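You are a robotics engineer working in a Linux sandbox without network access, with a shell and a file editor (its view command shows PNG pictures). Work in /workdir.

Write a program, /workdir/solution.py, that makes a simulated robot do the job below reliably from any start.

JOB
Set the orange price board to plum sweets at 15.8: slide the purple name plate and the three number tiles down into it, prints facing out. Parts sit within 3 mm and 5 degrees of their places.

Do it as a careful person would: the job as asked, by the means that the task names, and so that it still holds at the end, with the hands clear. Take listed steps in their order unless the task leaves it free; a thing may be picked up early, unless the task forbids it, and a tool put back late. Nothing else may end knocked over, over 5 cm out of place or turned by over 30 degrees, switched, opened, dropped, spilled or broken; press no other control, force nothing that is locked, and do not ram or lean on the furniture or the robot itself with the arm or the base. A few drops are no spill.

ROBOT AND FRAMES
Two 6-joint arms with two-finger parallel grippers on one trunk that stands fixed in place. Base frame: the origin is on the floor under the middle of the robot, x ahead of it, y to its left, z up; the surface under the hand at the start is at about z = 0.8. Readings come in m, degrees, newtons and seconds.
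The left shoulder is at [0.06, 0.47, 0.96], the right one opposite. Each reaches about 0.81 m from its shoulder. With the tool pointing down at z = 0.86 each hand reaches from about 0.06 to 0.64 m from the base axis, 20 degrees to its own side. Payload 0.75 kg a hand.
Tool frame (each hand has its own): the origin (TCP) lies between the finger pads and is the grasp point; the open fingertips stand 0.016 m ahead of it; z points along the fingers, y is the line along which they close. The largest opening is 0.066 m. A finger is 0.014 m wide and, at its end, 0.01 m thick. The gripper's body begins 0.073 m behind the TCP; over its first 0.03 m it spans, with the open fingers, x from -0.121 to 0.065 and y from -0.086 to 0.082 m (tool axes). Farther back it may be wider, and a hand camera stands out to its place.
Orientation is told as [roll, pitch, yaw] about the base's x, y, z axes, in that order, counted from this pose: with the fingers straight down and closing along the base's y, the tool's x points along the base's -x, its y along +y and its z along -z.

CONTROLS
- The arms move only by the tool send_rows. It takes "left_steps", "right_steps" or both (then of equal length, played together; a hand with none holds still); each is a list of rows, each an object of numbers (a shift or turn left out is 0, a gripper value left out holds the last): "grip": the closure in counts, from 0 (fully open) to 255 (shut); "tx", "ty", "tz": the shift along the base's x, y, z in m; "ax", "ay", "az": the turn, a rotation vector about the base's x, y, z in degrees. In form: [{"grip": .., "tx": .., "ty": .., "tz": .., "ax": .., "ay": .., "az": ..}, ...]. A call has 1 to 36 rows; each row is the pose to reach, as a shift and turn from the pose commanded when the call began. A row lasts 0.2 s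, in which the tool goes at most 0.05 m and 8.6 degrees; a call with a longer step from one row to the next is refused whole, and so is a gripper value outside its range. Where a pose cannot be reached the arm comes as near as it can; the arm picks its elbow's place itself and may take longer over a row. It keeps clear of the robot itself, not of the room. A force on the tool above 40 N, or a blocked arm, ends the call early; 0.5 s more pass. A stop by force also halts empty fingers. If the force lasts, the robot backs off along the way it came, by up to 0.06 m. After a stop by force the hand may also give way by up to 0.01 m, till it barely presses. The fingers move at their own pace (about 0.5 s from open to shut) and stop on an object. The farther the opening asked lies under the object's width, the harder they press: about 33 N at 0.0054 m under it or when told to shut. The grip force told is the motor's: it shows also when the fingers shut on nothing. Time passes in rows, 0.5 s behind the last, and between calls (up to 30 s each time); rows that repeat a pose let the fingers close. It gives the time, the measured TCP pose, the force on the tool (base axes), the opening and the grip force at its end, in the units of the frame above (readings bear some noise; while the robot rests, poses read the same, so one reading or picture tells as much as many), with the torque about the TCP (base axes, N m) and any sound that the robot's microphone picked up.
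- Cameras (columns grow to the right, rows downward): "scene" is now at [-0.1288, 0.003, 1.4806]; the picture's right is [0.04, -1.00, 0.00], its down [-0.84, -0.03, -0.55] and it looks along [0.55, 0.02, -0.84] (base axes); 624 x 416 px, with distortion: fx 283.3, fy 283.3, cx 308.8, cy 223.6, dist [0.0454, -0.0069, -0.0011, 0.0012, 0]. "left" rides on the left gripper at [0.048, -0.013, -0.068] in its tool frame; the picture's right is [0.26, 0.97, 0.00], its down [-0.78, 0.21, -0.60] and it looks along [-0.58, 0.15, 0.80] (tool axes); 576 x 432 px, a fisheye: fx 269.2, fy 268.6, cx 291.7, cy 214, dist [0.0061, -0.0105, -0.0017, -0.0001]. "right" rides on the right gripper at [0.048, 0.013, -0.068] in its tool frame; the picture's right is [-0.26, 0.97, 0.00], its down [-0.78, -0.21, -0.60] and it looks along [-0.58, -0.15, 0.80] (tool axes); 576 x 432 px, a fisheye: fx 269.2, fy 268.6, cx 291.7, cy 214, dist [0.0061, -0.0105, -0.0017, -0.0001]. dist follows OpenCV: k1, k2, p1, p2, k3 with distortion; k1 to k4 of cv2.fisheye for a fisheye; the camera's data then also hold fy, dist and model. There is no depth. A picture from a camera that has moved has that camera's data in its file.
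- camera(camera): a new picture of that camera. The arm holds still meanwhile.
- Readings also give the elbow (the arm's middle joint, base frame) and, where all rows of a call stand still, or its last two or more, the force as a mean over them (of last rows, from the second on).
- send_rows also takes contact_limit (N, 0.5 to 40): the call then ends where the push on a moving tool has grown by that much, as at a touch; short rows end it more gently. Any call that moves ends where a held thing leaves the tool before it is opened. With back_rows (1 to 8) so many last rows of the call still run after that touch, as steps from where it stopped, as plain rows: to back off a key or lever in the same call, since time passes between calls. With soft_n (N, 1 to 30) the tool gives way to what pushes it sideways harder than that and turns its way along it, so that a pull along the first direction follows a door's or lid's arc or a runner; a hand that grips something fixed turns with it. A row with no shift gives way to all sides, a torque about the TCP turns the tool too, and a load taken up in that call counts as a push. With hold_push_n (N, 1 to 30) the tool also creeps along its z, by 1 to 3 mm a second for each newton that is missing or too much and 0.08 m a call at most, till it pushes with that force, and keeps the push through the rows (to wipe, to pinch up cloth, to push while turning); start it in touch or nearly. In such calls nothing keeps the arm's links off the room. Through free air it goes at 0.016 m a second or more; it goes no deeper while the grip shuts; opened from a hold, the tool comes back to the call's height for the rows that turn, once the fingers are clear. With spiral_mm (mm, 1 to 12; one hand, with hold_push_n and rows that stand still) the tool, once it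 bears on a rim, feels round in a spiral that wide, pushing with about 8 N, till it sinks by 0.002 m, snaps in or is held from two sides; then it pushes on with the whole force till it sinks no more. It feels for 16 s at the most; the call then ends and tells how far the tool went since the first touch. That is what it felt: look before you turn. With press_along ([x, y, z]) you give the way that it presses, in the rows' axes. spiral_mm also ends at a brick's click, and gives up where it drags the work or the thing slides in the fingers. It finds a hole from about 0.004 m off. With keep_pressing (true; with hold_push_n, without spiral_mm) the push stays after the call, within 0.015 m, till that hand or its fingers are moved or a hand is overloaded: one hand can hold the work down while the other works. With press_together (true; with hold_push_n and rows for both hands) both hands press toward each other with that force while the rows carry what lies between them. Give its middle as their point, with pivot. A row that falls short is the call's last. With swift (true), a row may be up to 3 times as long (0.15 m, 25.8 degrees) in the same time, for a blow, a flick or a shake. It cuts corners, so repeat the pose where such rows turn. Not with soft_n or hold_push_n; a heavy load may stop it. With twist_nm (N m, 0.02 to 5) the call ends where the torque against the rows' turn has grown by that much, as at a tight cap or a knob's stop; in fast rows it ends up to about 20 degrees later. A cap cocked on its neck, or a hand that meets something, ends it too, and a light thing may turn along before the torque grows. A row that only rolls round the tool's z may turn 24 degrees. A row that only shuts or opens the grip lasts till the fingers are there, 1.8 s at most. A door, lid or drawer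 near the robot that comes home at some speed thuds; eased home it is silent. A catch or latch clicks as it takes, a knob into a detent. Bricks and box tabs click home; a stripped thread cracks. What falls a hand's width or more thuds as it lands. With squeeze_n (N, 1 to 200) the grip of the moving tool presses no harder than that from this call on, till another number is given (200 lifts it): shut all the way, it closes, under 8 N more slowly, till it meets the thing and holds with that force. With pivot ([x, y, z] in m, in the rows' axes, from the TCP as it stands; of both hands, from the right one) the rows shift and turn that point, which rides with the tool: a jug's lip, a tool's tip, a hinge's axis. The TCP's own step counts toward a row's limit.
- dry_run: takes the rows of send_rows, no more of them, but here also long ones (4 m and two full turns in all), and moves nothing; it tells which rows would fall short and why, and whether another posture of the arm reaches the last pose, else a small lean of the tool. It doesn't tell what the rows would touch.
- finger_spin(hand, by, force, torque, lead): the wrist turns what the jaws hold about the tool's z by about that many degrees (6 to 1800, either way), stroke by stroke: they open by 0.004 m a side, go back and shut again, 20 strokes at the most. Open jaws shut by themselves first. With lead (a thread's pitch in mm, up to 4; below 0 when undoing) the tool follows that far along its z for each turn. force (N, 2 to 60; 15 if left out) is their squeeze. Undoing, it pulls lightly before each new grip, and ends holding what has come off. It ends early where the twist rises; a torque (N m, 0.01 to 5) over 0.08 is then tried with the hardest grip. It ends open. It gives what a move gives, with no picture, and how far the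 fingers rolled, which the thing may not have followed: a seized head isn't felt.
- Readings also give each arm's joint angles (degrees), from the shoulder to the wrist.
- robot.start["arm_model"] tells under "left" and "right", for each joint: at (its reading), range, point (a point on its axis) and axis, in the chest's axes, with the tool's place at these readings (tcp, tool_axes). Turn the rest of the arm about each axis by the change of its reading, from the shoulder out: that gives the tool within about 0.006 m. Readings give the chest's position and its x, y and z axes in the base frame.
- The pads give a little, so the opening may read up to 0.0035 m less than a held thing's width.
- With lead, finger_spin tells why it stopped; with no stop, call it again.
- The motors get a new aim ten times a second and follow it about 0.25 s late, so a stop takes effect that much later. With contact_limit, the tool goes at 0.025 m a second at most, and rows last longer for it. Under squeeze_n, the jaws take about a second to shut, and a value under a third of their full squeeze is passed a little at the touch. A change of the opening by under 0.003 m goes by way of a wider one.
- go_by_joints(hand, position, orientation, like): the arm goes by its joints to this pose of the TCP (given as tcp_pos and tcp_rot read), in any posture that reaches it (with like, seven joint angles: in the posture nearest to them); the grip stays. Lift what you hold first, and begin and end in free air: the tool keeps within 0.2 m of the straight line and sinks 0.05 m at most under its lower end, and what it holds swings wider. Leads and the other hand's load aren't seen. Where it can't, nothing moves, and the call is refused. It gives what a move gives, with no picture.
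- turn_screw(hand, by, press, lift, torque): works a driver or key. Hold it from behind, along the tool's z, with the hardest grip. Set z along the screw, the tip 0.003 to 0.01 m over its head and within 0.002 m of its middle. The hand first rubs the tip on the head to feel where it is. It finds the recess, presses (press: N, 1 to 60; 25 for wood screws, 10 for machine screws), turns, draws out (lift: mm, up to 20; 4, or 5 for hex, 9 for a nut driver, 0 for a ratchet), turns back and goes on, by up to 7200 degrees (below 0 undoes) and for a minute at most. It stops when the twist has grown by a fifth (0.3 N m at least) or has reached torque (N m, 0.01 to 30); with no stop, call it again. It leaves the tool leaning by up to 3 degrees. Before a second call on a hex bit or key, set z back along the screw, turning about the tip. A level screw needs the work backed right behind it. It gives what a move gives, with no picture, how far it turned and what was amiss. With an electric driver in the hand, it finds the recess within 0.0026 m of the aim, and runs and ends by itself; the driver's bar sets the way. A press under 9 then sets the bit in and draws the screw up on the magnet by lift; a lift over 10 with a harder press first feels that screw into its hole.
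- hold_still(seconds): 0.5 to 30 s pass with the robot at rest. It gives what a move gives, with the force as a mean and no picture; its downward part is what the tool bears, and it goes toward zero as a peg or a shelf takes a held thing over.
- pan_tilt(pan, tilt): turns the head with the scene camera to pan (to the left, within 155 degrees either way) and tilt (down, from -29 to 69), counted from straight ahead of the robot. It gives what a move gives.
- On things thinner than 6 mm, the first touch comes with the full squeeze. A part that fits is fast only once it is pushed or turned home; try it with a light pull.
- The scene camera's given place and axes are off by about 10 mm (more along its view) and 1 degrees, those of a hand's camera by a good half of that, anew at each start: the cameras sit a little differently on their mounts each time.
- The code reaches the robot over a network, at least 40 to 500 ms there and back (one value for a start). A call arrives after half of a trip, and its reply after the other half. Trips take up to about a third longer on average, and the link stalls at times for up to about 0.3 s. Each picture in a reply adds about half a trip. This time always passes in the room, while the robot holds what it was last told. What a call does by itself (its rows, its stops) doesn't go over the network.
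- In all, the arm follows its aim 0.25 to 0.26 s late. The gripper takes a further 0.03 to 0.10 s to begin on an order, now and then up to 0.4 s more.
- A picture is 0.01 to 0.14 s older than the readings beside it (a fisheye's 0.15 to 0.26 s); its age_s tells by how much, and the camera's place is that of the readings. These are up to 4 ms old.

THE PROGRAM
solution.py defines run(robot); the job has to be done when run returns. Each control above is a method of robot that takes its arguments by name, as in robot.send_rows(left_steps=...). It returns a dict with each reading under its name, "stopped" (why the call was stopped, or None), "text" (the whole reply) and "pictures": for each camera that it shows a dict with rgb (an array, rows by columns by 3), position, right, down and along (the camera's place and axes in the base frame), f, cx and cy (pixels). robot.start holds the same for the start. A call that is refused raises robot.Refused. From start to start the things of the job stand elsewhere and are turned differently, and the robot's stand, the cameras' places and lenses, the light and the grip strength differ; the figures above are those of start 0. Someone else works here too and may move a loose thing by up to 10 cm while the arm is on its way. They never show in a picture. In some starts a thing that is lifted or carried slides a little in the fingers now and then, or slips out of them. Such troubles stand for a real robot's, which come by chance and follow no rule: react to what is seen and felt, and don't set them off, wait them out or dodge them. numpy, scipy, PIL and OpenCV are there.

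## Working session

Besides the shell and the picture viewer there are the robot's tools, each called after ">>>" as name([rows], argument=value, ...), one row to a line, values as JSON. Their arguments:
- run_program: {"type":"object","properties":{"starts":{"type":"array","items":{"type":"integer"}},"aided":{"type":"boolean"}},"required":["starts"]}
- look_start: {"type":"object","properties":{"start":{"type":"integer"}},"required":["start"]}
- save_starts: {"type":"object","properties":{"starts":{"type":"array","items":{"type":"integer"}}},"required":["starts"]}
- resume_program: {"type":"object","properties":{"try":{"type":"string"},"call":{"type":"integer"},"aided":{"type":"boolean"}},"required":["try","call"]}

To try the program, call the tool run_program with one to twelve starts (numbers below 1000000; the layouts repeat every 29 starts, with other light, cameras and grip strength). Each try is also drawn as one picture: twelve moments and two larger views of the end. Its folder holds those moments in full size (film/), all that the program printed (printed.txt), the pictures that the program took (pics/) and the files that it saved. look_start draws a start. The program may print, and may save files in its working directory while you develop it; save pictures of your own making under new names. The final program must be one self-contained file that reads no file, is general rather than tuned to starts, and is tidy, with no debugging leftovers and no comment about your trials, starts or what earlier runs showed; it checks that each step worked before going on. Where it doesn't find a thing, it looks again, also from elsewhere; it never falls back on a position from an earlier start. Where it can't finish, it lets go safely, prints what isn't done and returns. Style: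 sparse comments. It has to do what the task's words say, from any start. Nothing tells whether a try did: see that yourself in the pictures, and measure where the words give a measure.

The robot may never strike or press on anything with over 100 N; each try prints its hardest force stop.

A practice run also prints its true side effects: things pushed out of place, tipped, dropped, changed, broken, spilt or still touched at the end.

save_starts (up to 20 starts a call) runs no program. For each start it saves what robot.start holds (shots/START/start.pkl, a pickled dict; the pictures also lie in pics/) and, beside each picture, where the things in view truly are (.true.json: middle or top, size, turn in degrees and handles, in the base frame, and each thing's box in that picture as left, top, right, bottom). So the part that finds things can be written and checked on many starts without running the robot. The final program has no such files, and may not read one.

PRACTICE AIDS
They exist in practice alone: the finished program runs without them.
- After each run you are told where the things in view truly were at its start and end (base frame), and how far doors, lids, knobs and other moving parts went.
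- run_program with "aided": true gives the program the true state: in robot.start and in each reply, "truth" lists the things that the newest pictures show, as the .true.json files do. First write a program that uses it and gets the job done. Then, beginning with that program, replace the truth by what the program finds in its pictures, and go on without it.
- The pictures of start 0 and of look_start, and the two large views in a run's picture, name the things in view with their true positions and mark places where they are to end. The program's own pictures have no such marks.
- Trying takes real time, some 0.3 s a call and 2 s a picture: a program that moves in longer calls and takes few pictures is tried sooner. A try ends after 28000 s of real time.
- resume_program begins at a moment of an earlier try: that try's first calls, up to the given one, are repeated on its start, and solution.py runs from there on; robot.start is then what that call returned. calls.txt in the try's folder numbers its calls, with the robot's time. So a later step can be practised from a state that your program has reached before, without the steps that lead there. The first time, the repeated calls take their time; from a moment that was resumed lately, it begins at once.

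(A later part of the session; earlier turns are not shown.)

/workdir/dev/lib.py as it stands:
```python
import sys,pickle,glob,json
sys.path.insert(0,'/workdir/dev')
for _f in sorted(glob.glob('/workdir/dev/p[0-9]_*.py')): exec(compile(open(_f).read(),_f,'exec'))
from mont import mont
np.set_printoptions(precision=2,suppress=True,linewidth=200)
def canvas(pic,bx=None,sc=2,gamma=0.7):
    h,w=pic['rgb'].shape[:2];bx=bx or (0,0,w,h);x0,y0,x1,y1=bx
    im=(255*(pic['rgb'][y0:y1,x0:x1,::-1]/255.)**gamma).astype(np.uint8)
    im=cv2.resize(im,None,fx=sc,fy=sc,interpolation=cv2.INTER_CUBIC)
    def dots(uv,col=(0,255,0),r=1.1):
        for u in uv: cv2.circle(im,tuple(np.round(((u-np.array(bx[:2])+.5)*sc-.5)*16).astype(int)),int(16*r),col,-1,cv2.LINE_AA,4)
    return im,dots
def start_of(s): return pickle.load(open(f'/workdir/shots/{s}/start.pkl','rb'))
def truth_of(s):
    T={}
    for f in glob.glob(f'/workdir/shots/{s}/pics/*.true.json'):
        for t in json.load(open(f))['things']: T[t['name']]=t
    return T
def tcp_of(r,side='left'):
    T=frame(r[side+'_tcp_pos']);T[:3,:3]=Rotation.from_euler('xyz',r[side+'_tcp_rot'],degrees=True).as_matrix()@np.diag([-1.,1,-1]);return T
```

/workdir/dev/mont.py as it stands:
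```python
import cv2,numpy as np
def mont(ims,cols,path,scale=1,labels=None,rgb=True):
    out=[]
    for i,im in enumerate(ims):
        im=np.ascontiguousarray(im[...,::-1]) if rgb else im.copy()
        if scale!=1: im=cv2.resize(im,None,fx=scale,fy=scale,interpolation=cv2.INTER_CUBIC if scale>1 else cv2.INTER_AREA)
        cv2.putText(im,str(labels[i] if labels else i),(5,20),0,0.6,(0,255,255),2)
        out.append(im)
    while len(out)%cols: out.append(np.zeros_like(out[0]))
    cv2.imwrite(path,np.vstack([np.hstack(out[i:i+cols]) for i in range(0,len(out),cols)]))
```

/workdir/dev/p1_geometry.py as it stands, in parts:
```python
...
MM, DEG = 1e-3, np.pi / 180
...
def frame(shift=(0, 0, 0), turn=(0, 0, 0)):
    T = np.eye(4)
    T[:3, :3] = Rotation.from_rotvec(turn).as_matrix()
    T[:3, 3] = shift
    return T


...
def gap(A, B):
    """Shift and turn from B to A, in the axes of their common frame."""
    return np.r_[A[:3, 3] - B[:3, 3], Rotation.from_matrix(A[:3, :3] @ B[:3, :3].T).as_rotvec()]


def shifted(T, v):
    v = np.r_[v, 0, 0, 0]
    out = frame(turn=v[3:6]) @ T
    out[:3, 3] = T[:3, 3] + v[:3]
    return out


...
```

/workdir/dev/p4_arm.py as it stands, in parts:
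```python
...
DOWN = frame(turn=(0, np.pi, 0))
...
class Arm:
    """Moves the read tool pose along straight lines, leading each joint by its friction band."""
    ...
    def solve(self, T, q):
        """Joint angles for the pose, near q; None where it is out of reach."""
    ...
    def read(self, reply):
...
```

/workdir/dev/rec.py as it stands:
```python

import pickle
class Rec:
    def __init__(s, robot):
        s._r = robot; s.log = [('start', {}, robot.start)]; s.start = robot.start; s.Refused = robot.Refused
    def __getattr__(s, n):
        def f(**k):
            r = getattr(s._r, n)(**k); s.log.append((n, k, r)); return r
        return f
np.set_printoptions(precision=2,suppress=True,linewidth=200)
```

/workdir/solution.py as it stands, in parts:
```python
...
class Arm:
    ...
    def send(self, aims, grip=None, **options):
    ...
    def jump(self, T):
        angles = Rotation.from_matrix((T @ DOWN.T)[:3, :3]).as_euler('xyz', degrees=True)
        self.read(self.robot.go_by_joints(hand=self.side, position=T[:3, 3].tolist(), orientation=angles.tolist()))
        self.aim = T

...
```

View /tmp/m1.png

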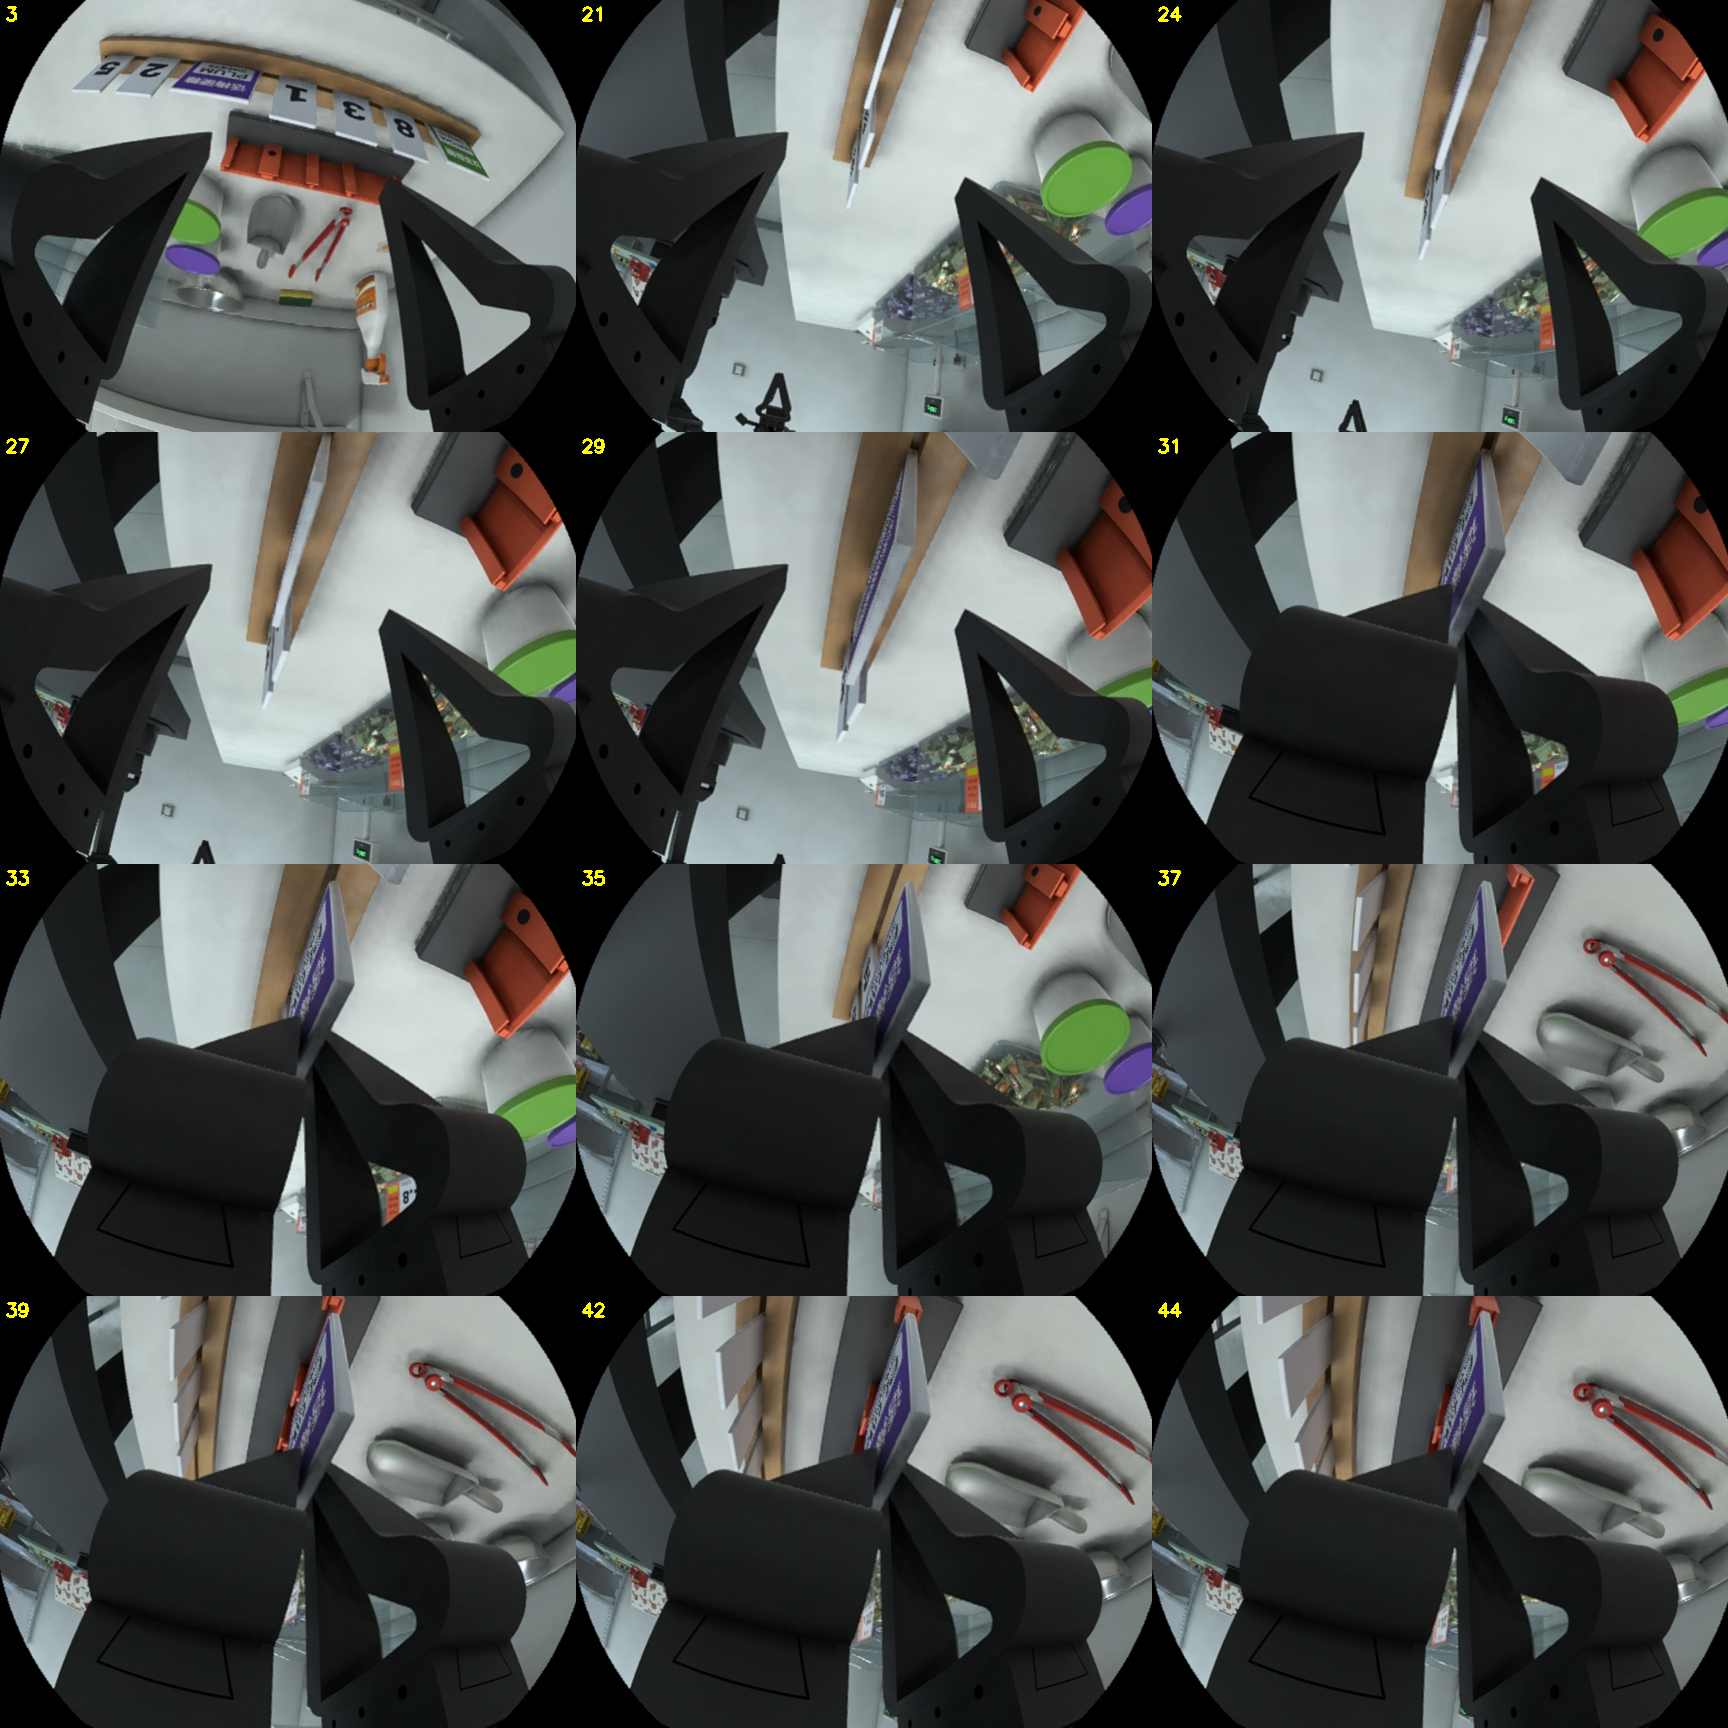

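View /workdir/start0/pics/000_scene.png

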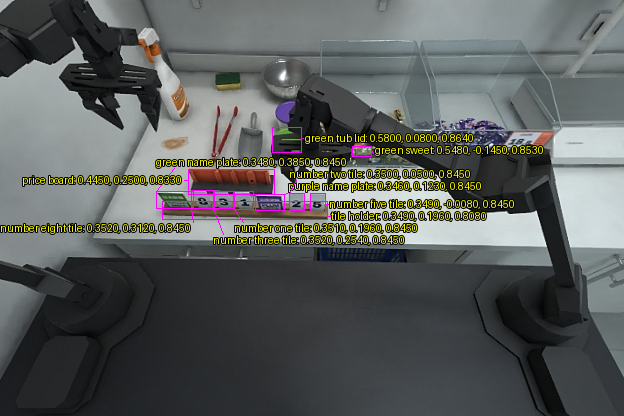

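```bash
cd /workdir; cat > /tmp/a.py <<'E'
exec(open('/workdir/dev/lib.py').read())
log=pickle.load(open('runs/006_start0/log.pkl','rb'))
ims=[canvas(log[i][2]['pictures']['left'],(230,0,400,230),3,.8)[0] for i in (27,29,37,44)]
a=np.hstack(ims)
b=canvas(log[3][2]['pictures']['left'],(60,20,510,210),4,.9)[0]
b=np.pad(b,((0,0),(0,a.shape[1]-b.shape[1]),(0,0)))
cv2.imwrite('/tmp/m1.png',np.vstack([a,b]))
E
python /tmp/a.py
```

```text
(no output)
```

View /tmp/m1.png

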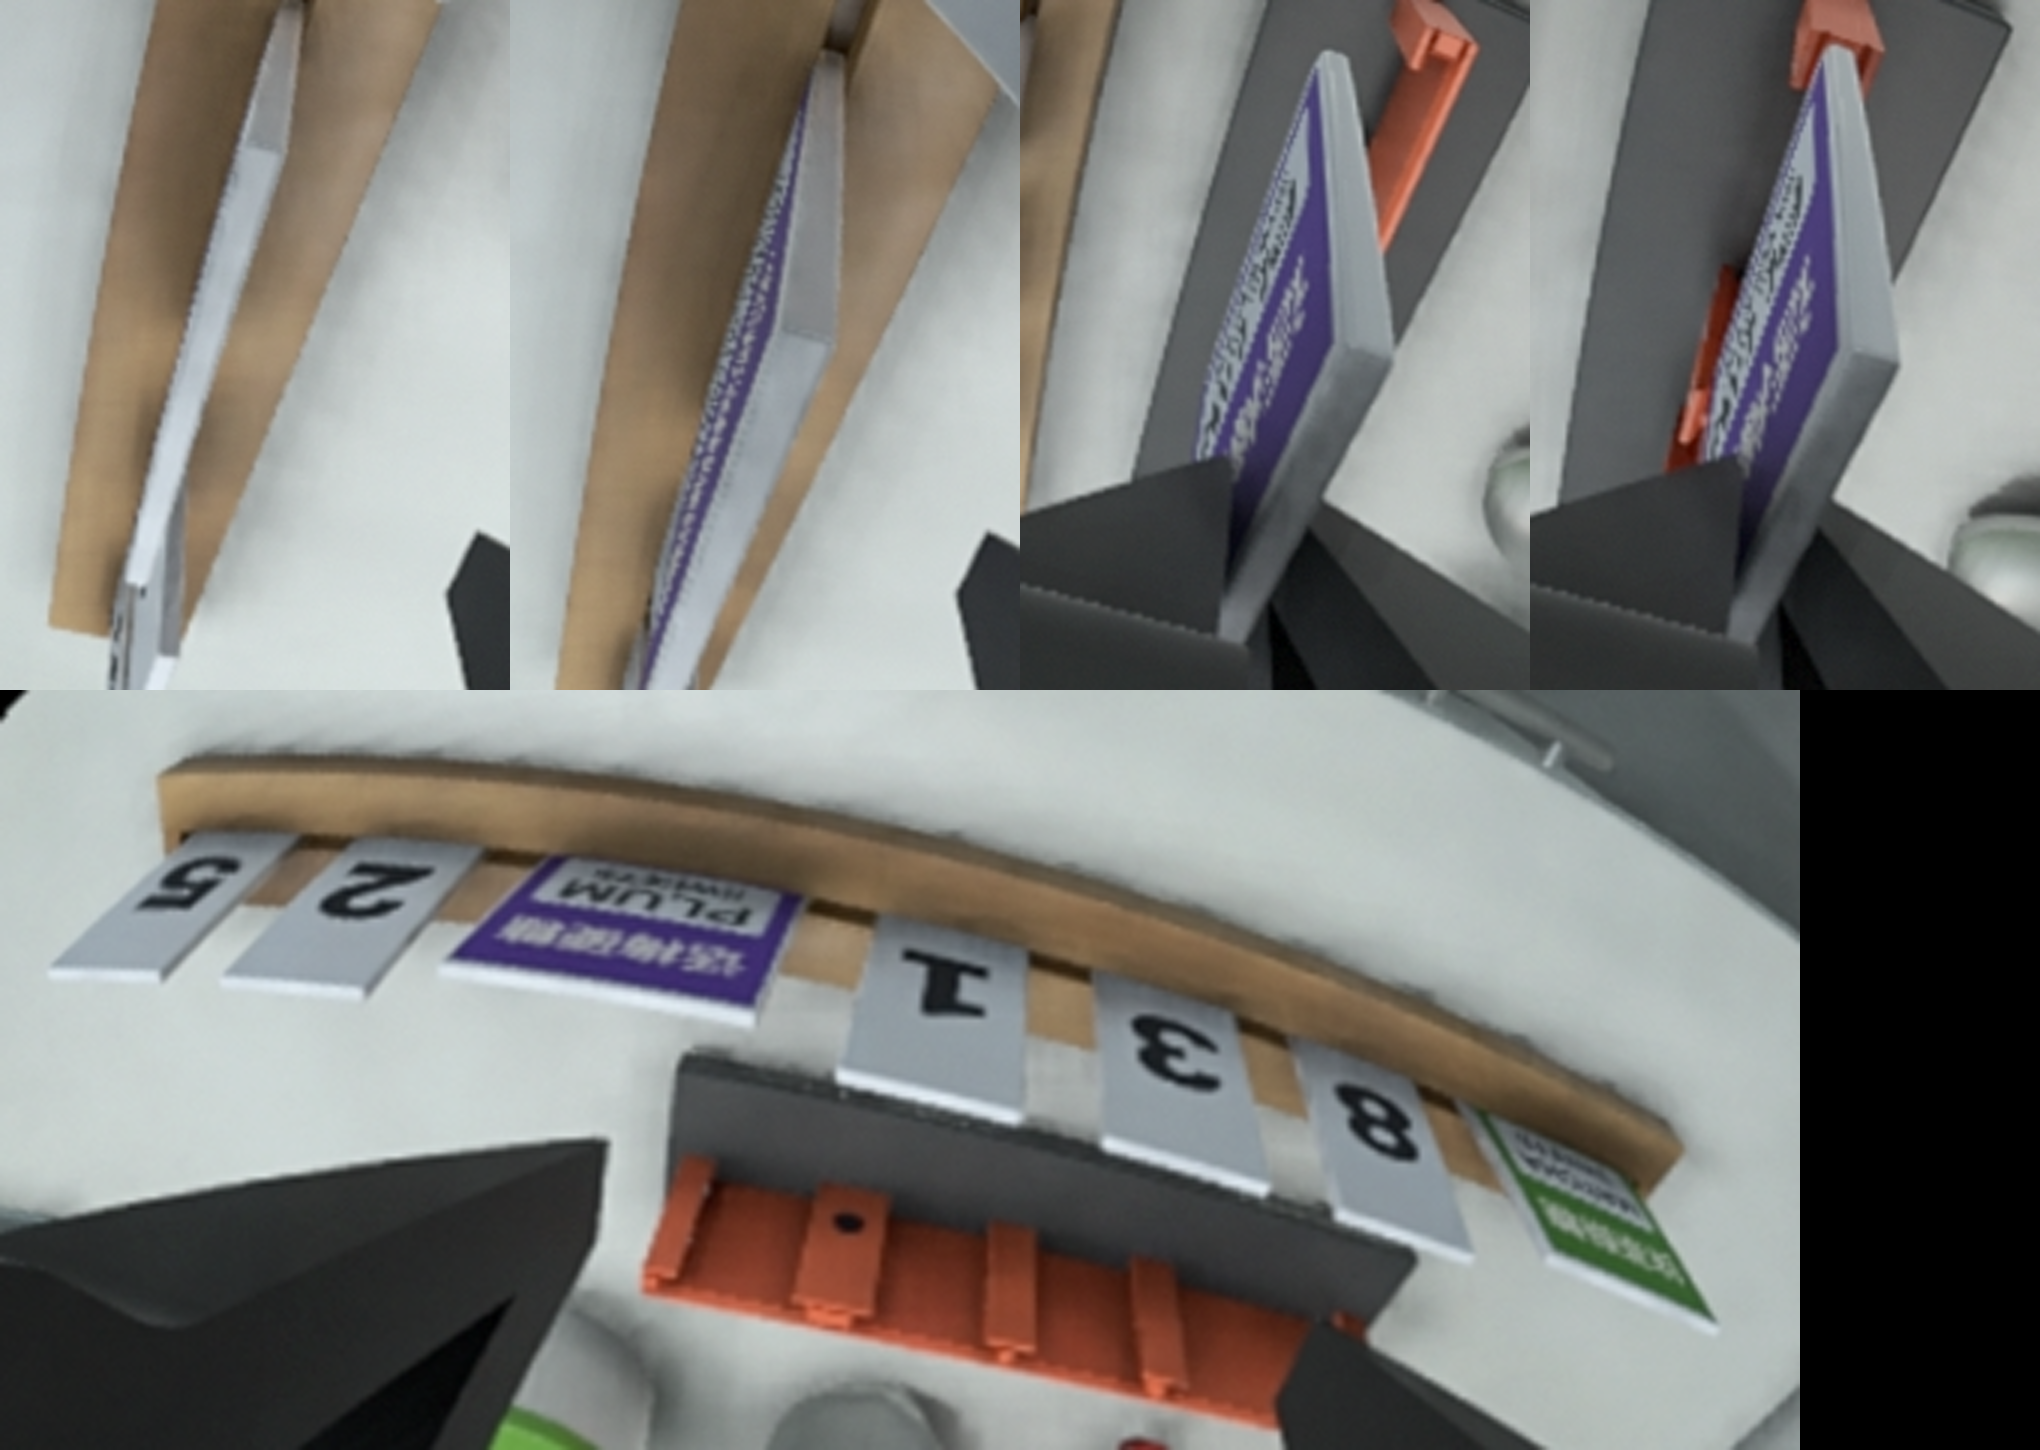

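```bash
cd /workdir; cat > /tmp/a.py <<'E'
exec(open('/workdir/dev/lib.py').read())
log=pickle.load(open(sys.argv[1],'rb'))
class R: start=log[0][2]
A=Arm(R,'left')
q0=A.q
for i,(n,k,r) in enumerate(log):
    if n=='go_by_joints' and k['hand']=='left':
        A.aim=frame(k['position'],Rotation.from_euler('xyz',k['orientation'],degrees=True).as_rotvec())@DOWN
    elif n=='send_rows' and 'left_steps' in k:
        w=k['left_steps'][-1];A.aim=shifted(A.aim,[w.get(c,0)*s for c,s in zip(('tx','ty','tz','ax','ay','az'),[1,1,1,DEG,DEG,DEG])])
    else: continue
    A.read(r);qa=A.solve(A.aim,A.q)
    print(i,len(k.get('left_steps',[])),'dq',(A.q-q0)/DEG,'lag',(qa-A.q)/DEG,'F',A.force,r['stopped'])
    q0=A.q
E
python /tmp/a.py runs/006_start0/log.pkl | grep -v "^[79] \|^1[1357] "; python /tmp/a.py runs/005_start0/log.pkl | cut -c1-115 | head -50
```

```text
2 0 dq [ 37.5    2.24  13.93 -12.91 -24.35  40.56] lag [ 0.05 -0.43  0.05 -0.14 -0.43  0.34] F [ 0.5 -0.1  3. ] None
4 12 dq [-16.75   5.11  -8.19  -6.19  27.63  24.64] lag [-0.31 -0.24 -0.96 -0.28  0.2   0.35] F [-4.3  3.2 -2. ] None
5 4 dq [ 0.    0.01 -0.03 -0.    0.02 -0.01] lag [-0.31 -0.25 -0.93 -0.28  0.18  0.35] F [-3.8  2.9 -1. ] None
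19 4 dq [-0.02  0.03 -0.05  0.02  0.04  0.18] lag [-0.17 -0.36 -0.55 -0.29  0.12  0.07] F [-1.1  0.7 -0.1] None
20 27 dq [   1.79   10.9    -2.82   40.42  -36.22 -140.95] lag [-0.09 -0.28 -1.03  0.25 -0.08 -0.5 ] F [-4.9  3.4 -0.9] None
22 9 dq [ 0.52  3.63  5.82  2.11 -9.19 -4.38] lag [ 0.18 -0.47  0.23  0.57 -0.5  -0.53] F [0.6 0.5 3.4] None
23 1 dq [-0.29  0.03  0.39  0.65 -0.01 -0.09] lag [-0.18 -1.74  0.12  0.17 -0.31 -0.09] F [ 4.8 -4.8 -1.6] None
25 6 dq [ 0.02  1.71  1.89  0.89 -3.41 -1.74] lag [-0.02 -0.54  0.11  0.28 -0.53 -0.67] F [-0.2  0.6  2.5] None
26 1 dq [-0.05 -0.17 -0.37 -0.21 -0.07 -0.6 ] lag [ 0.03 -1.69 -0.7   0.16 -0.28 -0.16] F [ 2.2 -1.6 -2.6] None
28 9 dq [ 0.03  2.2   2.41  1.85 -3.89 -2.19] lag [ 0.   -0.44 -0.22  0.07 -0.09  0.02] F [-1.3  1.1  1.1] None
30 4 dq [-0.01  0.03 -0.02 -0.11  0.02  0.03] lag [ 0.02 -0.47 -0.19  0.18 -0.12 -0.01] F [-1.9  0.3  1.3] None
32 8 dq [-0.01 -1.95 -1.79 -1.73  3.5   2.78] lag [ 0.02 -1.64 -0.93  0.35  0.06  0.12] F [ 0.5  0.  -4.3] None
34 6 dq [-0.08 -5.86 -9.06 -3.63 13.91  6.68] lag [ 0.1  -1.59 -0.9   0.27 -0.19  0.34] F [ 0.6 -0.3 -3.1] None
36 11 dq [-31.33  -4.4    6.11   2.91   9.62 -29.75] lag [-0.34 -0.41 -0.9   0.1   0.18 -0.4 ] F [-5.8  0.7 -1.8] None
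38 1 dq [-1.    4.08 -5.33 -0.02  1.52 -0.32] lag [-0.15 -0.06 -1.6  -0.2   0.67 -0.16] F [-4.6  0.1 -1.5] None
40 7 dq [ 0.11  2.41  3.23  0.28 -5.03 -2.36] lag [ 0.23 -0.31 -0.16  0.21  0.03 -0.29] F [-0.1  0.   2.2] None
41 1 dq [ 0.08 -0.05  0.24  0.01 -0.15 -0.01] lag [ 0.2  -1.56 -0.16  0.3   0.07  0.  ] F [ 7.  -0.9 -0.1] None
43 9 dq [-0.05  0.62  1.48  0.77 -2.32 -1.01] lag [ 0.06  0.21  0.19  0.06 -0.31 -0.62] F [ 1.2  0.1 12.1] None
45 2 dq [-0.04 -3.06 -5.47 -1.55  8.03  3.75] lag [ 0.1  -1.1  -1.37  0.2   0.41  0.21] F [ 0.1  1.  -3.5] None
2 13 dq [ -0.56  19.16  -1.6   20.62 -22.76 -95.03] lag [ 0.25 -0.1  -0.66 -0.88 -0.76  0.18] F [-6.1  1.3 -0.5] No
3 3 dq [-0.02  2.5   5.42  1.2  -8.17 -3.41] lag [ 0.27 -0.09  0.26 -0.91 -0.89  0.31] F [-0.5 -0.9  2.2] None
5 1 dq [-0.19  0.63 -0.13  0.06  0.21 -0.15] lag [ 0.28 -0.05 -0.6  -1.01 -0.75  0.41] F [-5.8  0.3 -0.3] None
6 1 dq [-0.12  0.76 -0.96 -0.01  0.41  0.02] lag [ 0.23 -0.13 -0.63 -1.04 -0.8   0.35] F [-6.4  1.5 -0.5] None
7 1 dq [-0.15  0.69 -1.09 -0.03  0.35  0.03] lag [ 0.21 -0.15 -0.55 -1.05 -0.79  0.28] F [-6.2  1.2 -0.4] None
9 1 dq [-0.04  0.04 -0.11 -0.    0.08 -0.03] lag [ 0.29 -0.36 -0.18 -1.04 -0.96  0.32] F [-2.  -0.5  0. ] None
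10 1 dq [-0.01  0.01  0.    0.   -0.06 -0.01] lag [ 0.39 -0.71  0.32 -1.02 -1.09  0.35] F [ 3.9 -1.   1.5] None
11 1 dq [ 0.   -0.01  0.76 -0.02 -0.31 -0.02] lag [ 0.51 -1.21  0.31 -0.97 -1.04  0.4 ] F [ 6.2 -2.  -0.9] None
13 1 dq [ 0.02 -0.23  0.63 -0.   -0.15 -0.  ] lag [ 0.63 -1.49  0.43 -0.94 -1.16  0.43] F [ 7.5 -2.7 -0.2] None
14 1 dq [-0.02 -0.42  0.71  0.02 -0.29 -0.02] lag [ 0.78 -1.57  0.46 -0.93 -1.13  0.49] F [ 8.1 -0.6  0.4] None
16 1 dq [ 0.19 -0.65  0.7  -0.   -0.23 -0.03] lag [ 0.73 -1.42  0.49 -0.9  -1.16  0.56] F [ 6.8 -2.2 -1.1] None
17 1 dq [ 0.13 -0.48  0.66  0.01 -0.18 -0.  ] lag [ 0.73 -1.43  0.55 -0.89 -1.23  0.61] F [ 7.  -2.8 -0.9] None
19 1 dq [-0.01 -0.53  0.81  0.02 -0.24 -0.01] lag [ 0.88 -1.4   0.45 -0.88 -1.24  0.67] F [ 6.4 -1.1 -0.2] None
20 1 dq [ 0.2  -0.57  0.7   0.   -0.27 -0.03] lag [ 0.82 -1.33  0.47 -0.86 -1.21  0.75] F [ 7.  -1.6 -1.1] None
22 1 dq [ 0.09 -0.03 -0.1   0.03  0.01  0.08] lag [ 0.54 -0.64 -0.38 -0.92 -0.9   0.61] F [-3.8  1.4 -2.3] None
23 1 dq [-0.01  0.22 -0.88  0.02  0.29 -0.06] lag [ 0.37 -0.19 -0.45 -0.98 -0.85  0.6 ] F [-5.4  0.5 -0.8] None
24 1 dq [ 0.02  0.69 -1.11 -0.04  0.47  0.06] lag [ 0.17 -0.21 -0.31 -0.98 -0.97  0.49] F [-5.4  0.5 -0.5] None
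26 1 dq [-0.61  0.03 -0.08 -0.05  0.   -0.3 ] lag [ 0.25 -0.47  0.09 -0.87 -0.9   0.23] F [-0.9  0.2  1. ] None
27 1 dq [-0.58  0.03  0.03  0.01  0.18 -0.52] lag [ 0.3  -0.72  0.37 -0.83 -0.99  0.2 ] F [ 1.2 -1.9 -0.3] None
28 1 dq [-0.5   0.01  0.25  0.09  0.1  -0.64] lag [ 0.27 -0.94  0.43 -0.87 -1.    0.29] F [ 4.8 -1.6 -0.5] None
30 1 dq [-0.01 -0.07  0.04  0.   -0.01 -0.02] lag [ 0.41 -0.81  0.32 -0.89 -1.01  0.44] F [ 3.  -1.5  0.1] None
31 1 dq [-0.    0.02 -0.03  0.01  0.06 -0.  ] lag [ 0.69 -0.73  0.19 -0.92 -1.12  0.72] F [ 1.2 -1.1 -0.1] None
32 1 dq [ 0.31 -0.02  0.03 -0.   -0.05  0.15] lag [ 0.78 -0.55 -0.08 -0.96 -1.13  0.99] F [-0.5  1.7  0.2] None
34 1 dq [ 0.31 -0.02  0.03  0.   -0.03  0.39] lag [ 0.87 -0.37 -0.34 -1.   -1.16  1.02] F [-4.5  2.  -1. ] None
35 1 dq [ 0.48  0.02 -0.25 -0.04 -0.06  0.52] lag [ 0.79 -0.22 -0.34 -1.   -1.17  0.91] F [-5.3  2.  -1.4] None
37 1 dq [ 0.43  0.16 -0.3   0.03 -0.    0.48] lag [ 0.76 -0.21 -0.28 -1.07 -1.22  0.85] F [-6.9  2.4 -0.4] None
38 1 dq [ 0.38  0.04 -0.11 -0.01 -0.04  0.33] lag [ 0.77 -0.07 -0.43 -1.1  -1.24  0.93] F [-6.1  3.3 -0.6] None
40 1 dq [ 0.4   0.26 -0.28 -0.12 -0.14  0.48] lag [ 0.76 -0.15 -0.41 -1.03 -1.15  0.87] F [-5.4  2.6 -0.4] None
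41 1 dq [ 0.35  0.03 -0.18 -0.02 -0.02  0.41] lag [ 0.8   0.   -0.49 -1.06 -1.18  0.86] F [-5.5  2.2 -0.2] None
43 1 dq [-0.01  0.07 -0.04 -0.    0.02  0.  ] lag [ 0.29 -0.31 -0.1  -1.   -1.13  0.31] F [-3.3  0.5  0.1] None
44 1 dq [-0.4  -0.    0.01 -0.01 -0.04 -0.39] lag [ 0.17 -0.55  0.24 -0.93 -1.03  0.15] F [ 2.2 -1.1  1.7] None
45 1 dq [-0.61  0.04  0.12  0.04  0.11 -0.65] lag [ 0.26 -0.82  0.46 -0.91 -1.06  0.25] F [ 3.5 -1.9 -0.7] None
47 1 dq [-0.02  0.01  0.02 -0.01  0.51  0.04] lag [ 0.28 -1.07 -0.02 -1.02 -0.92  0.48] F [ 1.9 -0.8 -1. ] None
48 1 dq [-0.02 -0.04  0.06 -0.05  0.5  -0.02] lag [ 0.29 -1.27 -0.53 -1.08 -0.77  0.77] F [ 1.4 -0.6 -2.9] None
49 1 dq [ 0.01 -0.03 -0.72 -0.13  0.84  0.21] lag [ 0.29 -1.48 -0.28 -1.05 -0.95  0.83] F [-0.4 -0.3 -3.3] None
51 1 dq [-0.05 -0.03 -0.01 -0.02  0.04  0.02] lag [ 0.33 -1.39 -0.15 -1.01 -1.15  0.74] F [ 1.9 -1.  -2.3] None
52 1 dq [-0.01 -0.03 -0.04  0.02 -0.28 -0.01] lag [ 0.35 -1.24  0.12 -0.97 -1.2   0.62] F [ 3.2 -0.8 -1.1] None
53 1 dq [-0.01 -0.02 -0.01 -0.   -0.43  0.  ] lag [ 0.35 -1.05  0.48 -0.89 -1.26  0.41] F [ 3.3 -1.6 -0.2] None
55 1 dq [ 0.01 -0.06  0.2  -0.02 -0.49 -0.07] lag [ 0.34 -0.8   0.61 -0.79 -1.26  0.28] F [ 4.4 -1.9  1.6] None
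56 1 dq [-0.03  0.03  0.38  0.14 -0.45 -0.18] lag [ 0.37 -0.64  0.56 -0.85 -1.3   0.26] F [ 2.2 -0.9  1.8] None
58 1 dq [ 0.01 -0.03  0.4   0.06 -0.46 -0.15] lag [ 0.37 -0.42  0.49 -0.82 -1.33  0.21] F [ 2.5 -1.2  0.6] None
59 1 dq [ 0.    0.01  0.41  0.12 -0.64 -0.3 ] lag [ 0.37 -0.23  0.4  -0.85 -1.17  0.3 ] F [ 0.5 -0.6  2.3] None
61 1 dq [ 0.03  0.06  0.3   0.06 -0.44 -0.18] lag [ 0.34 -0.09  0.42 -0.82 -1.22  0.27] F [-0.2 -0.9  2.5] None
62 1 dq [-0.02  0.22  0.23  0.1  -0.33 -0.2 ] lag [ 0.36 -0.1   0.5  -0.82 -1.37  0.27] F [ 1.3 -0.5  2.7] None
64 1 dq [-0.03  0.02  0.07  0.05  0.25 -0.03] lag [ 0.38 -0.4   0.02 -1.   -0.98  0.58] F [-1.7  0.3 -0.5] None
65 1 dq [-0.01  0.01 -0.13 -0.07  0.67  0.03] lag [ 0.39 -0.67 -0.28 -1.05 -1.01  0.82] F [-3.   1.1 -1.9] None
66 1 dq [ 0.01 -0.   -0.39 -0.11  0.63  0.25] lag [ 0.38 -0.93 -0.33 -1.05 -0.99  0.85] F [-2.1  0.8 -1.8] None
68 1 dq [ 0.   -0.02 -0.2  -1.02  0.17  0.91] lag [ 0.81 -0.79 -0.53 -1.19 -0.84  0.92] F [-1.9  1.8 -3.3] None
69 1 dq [ 0.42  0.   -0.67 -1.09  0.59  0.89] lag [ 0.82 -0.67 -0.27 -1.25 -1.09  1.  ] F [-3.7  0.7 -2. ] None
70 1 dq [ 0.5   0.   -0.44 -1.3   0.33  1.03] lag [ 0.76 -0.53 -0.25 -1.09 -1.06  0.92] F [-3.   1.7 -1.5] None
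```

```bash
cd /workdir; cat dev/p[1-9]_*.py dev/rec.py > solution.py; cat >> solution.py <<'E'
def run(robot):
    robot = Rec(robot)
    try: main(robot)
    finally: pickle.dump(robot.log, open('log.pkl', 'wb'))
def main(robot):
    L, Rr = Arm(robot, 'left'), Arm(robot, 'right')
    Rr.jump(frame([0.3, -0.3, 1.08]) @ DOWN)
    G = frame([0, .003, .075], [-10*DEG, 0, 0]) @ frame(turn=[0,0,-90*DEG]) @ DOWN
    P = frame([.42,.28,.95]) @ G
    L.jump(P)
    def go(v, n, ease=False):
        sh = np.linspace(0,1,n+1)[1:]
        if ease: sh = (1-np.cos(np.pi*sh))/2
        L.send([shifted(L.aim, np.array(v)*s) for s in sh])
    for n, ease in ((2,0),(6,0),(6,1),(18,0),(18,1)):
        for d in (-1,1):
            go([0,0,d*.03], n, ease); L.read(robot.hold_still(seconds=1))
    go([0,0,-.01], 3)
    for k in range(12): go([0,0,-.002], 1)
    for k in range(12): go([0,.001,0], 1)
    for k in range(12): go([0,-.001,0], 1)
    for k in range(12): go([.001,0,0], 1)
E
```

```text
(no output)
```

>>> run_program(starts=[0], aided=true)

```text
start 0: the program ran to its end; ended at 107 s after 71 calls; force stops 0; side effects: none; picture: runs/007_start0/film.png
truly, at the start (base frame, m): purple name plate middle [0.346, 0.123, 0.845], turned -91.0 degrees; number one tile middle [0.351, 0.196, 0.845], turned -91.0 degrees; number five tile middle [0.349, -0.008, 0.845], turned -91.0 degrees; number eight tile middle [0.352, 0.312, 0.845], turned -91.0 degrees; number two tile middle [0.35, 0.05, 0.845], turned -91.0 degrees; green name plate middle [0.348, 0.385, 0.845], turned -91.0 degrees; number three tile middle [0.352, 0.254, 0.845], turned -91.0 degrees; tile holder middle [0.349, 0.196, 0.808], turned -91.0 degrees; price board middle [0.445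, 0.25, 0.833], turned -90.0 degrees; green tub lid middle [0.58, 0.08, 0.864], turned -90.0 degrees; green sweet middle [0.571, -0.036, 0.839], turned 54.0 degrees; green sweet middle [0.55, -0.087, 0.825], turned -1.0 degrees; green sweet middle [0.558, -0.109, 0.851], turned -124.0 degrees; green sweet middle [0.572, -0.054, 0.837], turned 171.0 degrees; green sweet middle [0.548, -0.145, 0.853], turned -168.0 degrees; green sweet middle [0.57, -0.059, 0.818], turned 98.0 degrees
truly, at the end (base frame, m): purple name plate middle [0.346, 0.123, 0.845], turned -91.0 degrees; number one tile middle [0.351, 0.196, 0.845], turned -91.0 degrees; number five tile middle [0.349, -0.008, 0.845], turned -91.0 degrees; number eight tile middle [0.352, 0.312, 0.845], turned -91.0 degrees; number three tile middle [0.352, 0.254, 0.845], turned -91.0 degrees; price board middle [0.445, 0.25, 0.833], turned -90.0 degrees; green name plate middle [0.348, 0.385, 0.845], turned -91.0 degrees; tile holder middle [0.349, 0.196, 0.808], turned -91.0 degrees; green tub lid middle [0.58, 0.08, 0.864], turned -90.0 degrees; number two tile middle [0.35, 0.05, 0.845], turned -91.0 degrees; sweet scoop middle [0.65, 0.215, 0.821], turned 2.0 degrees; tub with the green lid middle [0.58, 0.08, 0.833], turned -90.0 degrees; tongs middle [0.676, 0.339, 0.815], turned 0.0 degrees; top drawer middle [0.59, 0.298, 0.688], slid to 0.0 (shut 0.0, open 0.695); green sweet middle [0.55, -0.216, 0.857], turned -176.0 degrees; green sweet middle [0.547, -0.259, 0.842], turned -11.0 degrees
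truly, parts that move: top drawer slides from 0 (shut) to 695 (open) mm: 0 at the start, 0 to 0 on the way, 0 at the end
```

```bash
cd /workdir; cat > dev/lag.py <<'E'
exec(open('/workdir/dev/lib.py').read())
log=pickle.load(open(sys.argv[1],'rb'))
class R: start=log[0][2]
A=Arm(R,'left')
q0=A.q;p0=A.pose
for i,(n,k,r) in enumerate(log):
    if n=='go_by_joints' and k['hand']=='left':
        A.aim=frame(k['position'],Rotation.from_euler('xyz',k['orientation'],degrees=True).as_rotvec())@DOWN
    elif n=='send_rows' and 'left_steps' in k:
        w=k['left_steps'][-1];A.aim=shifted(A.aim,[w.get(c,0)*s for c,s in zip(('tx','ty','tz','ax','ay','az'),[1,1,1,DEG,DEG,DEG])])
    elif n!='hold_still': continue
    A.read(r);qa=A.solve(A.aim,A.q);qs=A.solve(A.pose,A.q)
    f=lambda v:' '.join('%5.2f'%x for x in v)
    print('%2d %2d'%(i,len(k.get('left_steps',[]))),'dq',f((qs-q0)/DEG),'|lag',f((qa-qs)/DEG),'|',f(gap(A.pose,p0)[:3]/MM))
    q0=qs;p0=A.pose
print((qs-A.q)*2/DEG)
E
python dev/lag.py runs/007_start0/log.pkl | awk 'NR<=32 || (NR>34 && NR<42) || (NR>46 && NR<54)|| NR>69'
```

```text
 2  0 dq  3.64 14.51 -1.74  9.38 -16.18 -86.91 |lag  0.33 -0.37 -0.82 -0.07 -0.26 -0.17 | 61.30 -82.10 -78.20
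 3  2 dq  0.07  0.74  4.07  0.06 -5.54 -0.91 |lag  0.26 -0.27 -0.19  0.06 -0.17 -0.18 |  2.20 -1.00 -26.00
 4  0 dq  0.04 -0.04  0.17  0.00 -0.13  0.01 |lag  0.22 -0.23 -0.36  0.06 -0.04 -0.20 | -0.40 -0.10 -0.60
 5  2 dq -0.04  0.09 -3.69  0.05  5.13  0.34 |lag  0.26 -1.16 -1.36 -0.19  0.28  0.39 | -1.80  0.20 18.30
 6  0 dq  0.05 -0.06 -0.00 -0.04 -0.04  0.06 |lag  0.22 -1.10 -1.36 -0.15  0.32  0.33 |  0.00 -0.20  0.40
 7  6 dq -0.02 -0.06  3.64  0.08 -5.05 -0.43 |lag  0.24 -0.20 -0.31 -0.04 -0.08 -0.16 |  1.80 -0.20 -18.20
 8  0 dq  0.06  0.01  0.08 -0.10 -0.06  0.07 |lag  0.18 -0.21 -0.39  0.06 -0.03 -0.23 | -0.20  0.00 -0.50
 9  6 dq -0.02  0.03 -4.06  0.03  5.26  0.23 |lag  0.20 -1.09 -1.02 -0.17  0.17  0.46 | -0.90 -0.30 20.60
10  0 dq  0.00  0.03 -0.12 -0.00  0.09  0.02 |lag  0.20 -1.12 -0.90 -0.16  0.08  0.44 |  0.20 -0.10  0.40
11  6 dq -0.04  0.05  3.89  0.07 -5.20 -0.40 |lag  0.24 -0.33 -0.10 -0.04 -0.18 -0.08 |  1.50  0.10 -20.30
12  0 dq  0.06  0.00  0.06 -0.10 -0.04  0.07 |lag  0.18 -0.33 -0.17  0.06 -0.14 -0.15 | -0.20  0.00 -0.40
13  6 dq  0.01  0.06 -3.81  0.01  5.19  0.32 |lag  0.17 -1.24 -1.04 -0.15  0.12  0.45 | -1.70 -0.10 19.10
14  0 dq -0.02 -0.08  0.04  0.05 -0.10  0.08 |lag  0.19 -1.15 -1.08 -0.20  0.22  0.37 |  0.10 -0.10  0.40
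15 18 dq  0.02  0.08  3.72 -0.03 -5.02 -0.40 |lag  0.17 -0.40 -0.12  0.02 -0.21 -0.15 |  1.50  0.00 -19.70
16  0 dq  0.00  0.04  0.18  0.05 -0.13 -0.04 |lag  0.17 -0.44 -0.30 -0.02 -0.09 -0.11 | -0.40  0.00 -1.20
17 18 dq  0.01 -0.01 -3.81 -0.03  5.16  0.44 |lag  0.16 -1.27 -1.18 -0.19  0.21  0.37 | -1.50  0.00 19.60
18  0 dq  0.02  0.02 -0.12 -0.00  0.10  0.04 |lag  0.14 -1.28 -1.06 -0.18  0.11  0.33 |  0.10 -0.20  0.50
19 18 dq  0.01 -0.09  3.74 -0.05 -5.18 -0.38 |lag  0.13 -0.36 -0.11  0.06 -0.16 -0.21 |  1.90  0.00 -18.60
20  0 dq -0.01  0.04  0.02  0.04  0.03 -0.03 |lag  0.14 -0.40 -0.14  0.02 -0.19 -0.18 | -0.20  0.00 -0.40
21 18 dq  0.04 -0.01 -3.82 -0.03  5.17  0.38 |lag  0.09 -1.23 -1.01 -0.15  0.10  0.36 | -1.70 -0.20 19.60
22  0 dq  0.03 -0.05 -0.03 -0.04 -0.02  0.05 |lag  0.06 -1.18 -0.98 -0.11  0.11  0.32 |  0.10 -0.10  0.50
23  3 dq -0.03 -0.01  0.71  0.01 -1.55 -0.06 |lag  0.10 -0.95 -0.05 -0.06 -0.16  0.07 |  2.40 -0.60 -3.50
24  1 dq  0.01 -0.02  0.34  0.01 -0.33  0.05 |lag  0.09 -0.88 -0.08 -0.05 -0.20 -0.05 | -0.30  0.10 -1.60
25  1 dq -0.02 -0.01  0.25  0.07 -0.37 -0.08 |lag  0.12 -0.82 -0.01 -0.10 -0.19 -0.03 |  0.20 -0.10 -1.20
26  1 dq  0.04  0.02  0.51 -0.08 -0.51  0.08 |lag  0.07 -0.78 -0.21 -0.01 -0.05 -0.17 | -0.40  0.20 -2.80
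27  1 dq -0.01 -0.03  0.27  0.01 -0.24 -0.05 |lag  0.08 -0.69 -0.17 -0.00 -0.18 -0.18 | -0.30  0.20 -1.20
28  1 dq -0.02  0.05  0.22  0.07 -0.39 -0.08 |lag  0.10 -0.67 -0.08 -0.06 -0.15 -0.16 |  0.40 -0.20 -1.40
29  1 dq  0.01 -0.01  0.33 -0.03 -0.40 -0.04 |lag  0.10 -0.60 -0.11 -0.02 -0.11 -0.18 |  0.00  0.10 -1.60
30  1 dq -0.01  0.01  0.40  0.02 -0.40 -0.08 |lag  0.11 -0.54 -0.20 -0.02 -0.07 -0.17 | -0.30  0.20 -2.10
31  1 dq  0.04 -0.01  0.27 -0.02 -0.34 -0.10 |lag  0.07 -0.46 -0.17  0.02 -0.10 -0.13 | -0.10 -0.10 -1.30
32  1 dq  0.03  0.01  0.24 -0.03 -0.34 -0.01 |lag  0.04 -0.40 -0.11  0.06 -0.12 -0.19 |  0.10 -0.10 -1.30
33  1 dq -0.03 -0.02  0.45  0.05 -0.35 -0.01 |lag  0.07 -0.32 -0.27  0.02 -0.13 -0.24 | -0.70  0.40 -2.20
36  1 dq -0.02  0.04  0.02  0.05  0.05 -0.15 |lag -0.02 -0.35 -0.14 -0.03 -0.12 -0.13 | -0.20  0.10 -0.40
37  1 dq  0.07  0.01  0.06 -0.09 -0.02 -0.01 |lag -0.23 -0.42 -0.11  0.07 -0.09 -0.26 | -0.30 -0.10 -0.40
38  1 dq -0.26  0.04  0.12  0.05 -0.04 -0.19 |lag -0.11 -0.53 -0.13  0.03 -0.05 -0.20 |  0.40  1.60 -0.90
39  1 dq -0.05 -0.01  0.13  0.04 -0.02 -0.08 |lag -0.19 -0.59 -0.18 -0.01 -0.03 -0.26 | -0.40  0.40 -0.60
40  1 dq -0.15  0.07  0.01 -0.05  0.07 -0.15 |lag -0.18 -0.74 -0.09  0.05 -0.10 -0.25 |  0.30  1.20 -0.60
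41  1 dq -0.06 -0.03  0.19  0.05 -0.06 -0.10 |lag -0.25 -0.78 -0.19  0.01 -0.04 -0.30 | -0.50  0.50 -0.80
42  1 dq -0.23 -0.04  0.14  0.01 -0.05 -0.25 |lag -0.16 -0.81 -0.24  0.01  0.01 -0.19 |  0.30  1.60 -0.40
48  1 dq -0.04  0.07 -0.08  0.04  0.10 -0.05 |lag -0.05 -1.09 -0.34 -0.04 -0.03 -0.01 |  0.10  0.10 -0.10
49  1 dq -0.01 -0.01  0.01  0.00 -0.00 -0.01 |lag  0.10 -1.02 -0.44 -0.05 -0.03  0.15 |  0.00  0.10  0.00
50  1 dq  0.00  0.00  0.00  0.00  0.00  0.00 |lag  0.24 -0.95 -0.53 -0.06 -0.03  0.29 |  0.00  0.00  0.00
51  1 dq  0.03 -0.05  0.07 -0.03 -0.12  0.04 |lag  0.35 -0.83 -0.69 -0.04  0.08  0.39 |  0.00 -0.10  0.00
52  1 dq  0.12 -0.03  0.02 -0.00  0.01  0.02 |lag  0.36 -0.73 -0.81 -0.04  0.08  0.51 | -0.50 -0.70  0.10
53  1 dq  0.15 -0.03 -0.02 -0.01  0.01  0.25 |lag  0.35 -0.63 -0.88 -0.04  0.07  0.40 | -0.40 -0.90  0.30
54  1 dq  0.07  0.01 -0.05 -0.00  0.03  0.08 |lag  0.42 -0.57 -0.92 -0.05  0.04  0.46 | -0.10 -0.50  0.20
71  1 dq -0.09  0.04 -0.02  0.00 -0.01 -0.09 |lag -0.21 -0.23 -1.11 -0.08  0.12 -0.17 |  0.40  0.50 -0.20
[-0.02  0.04 -0.05  0.01  0.01 -0.04]
```

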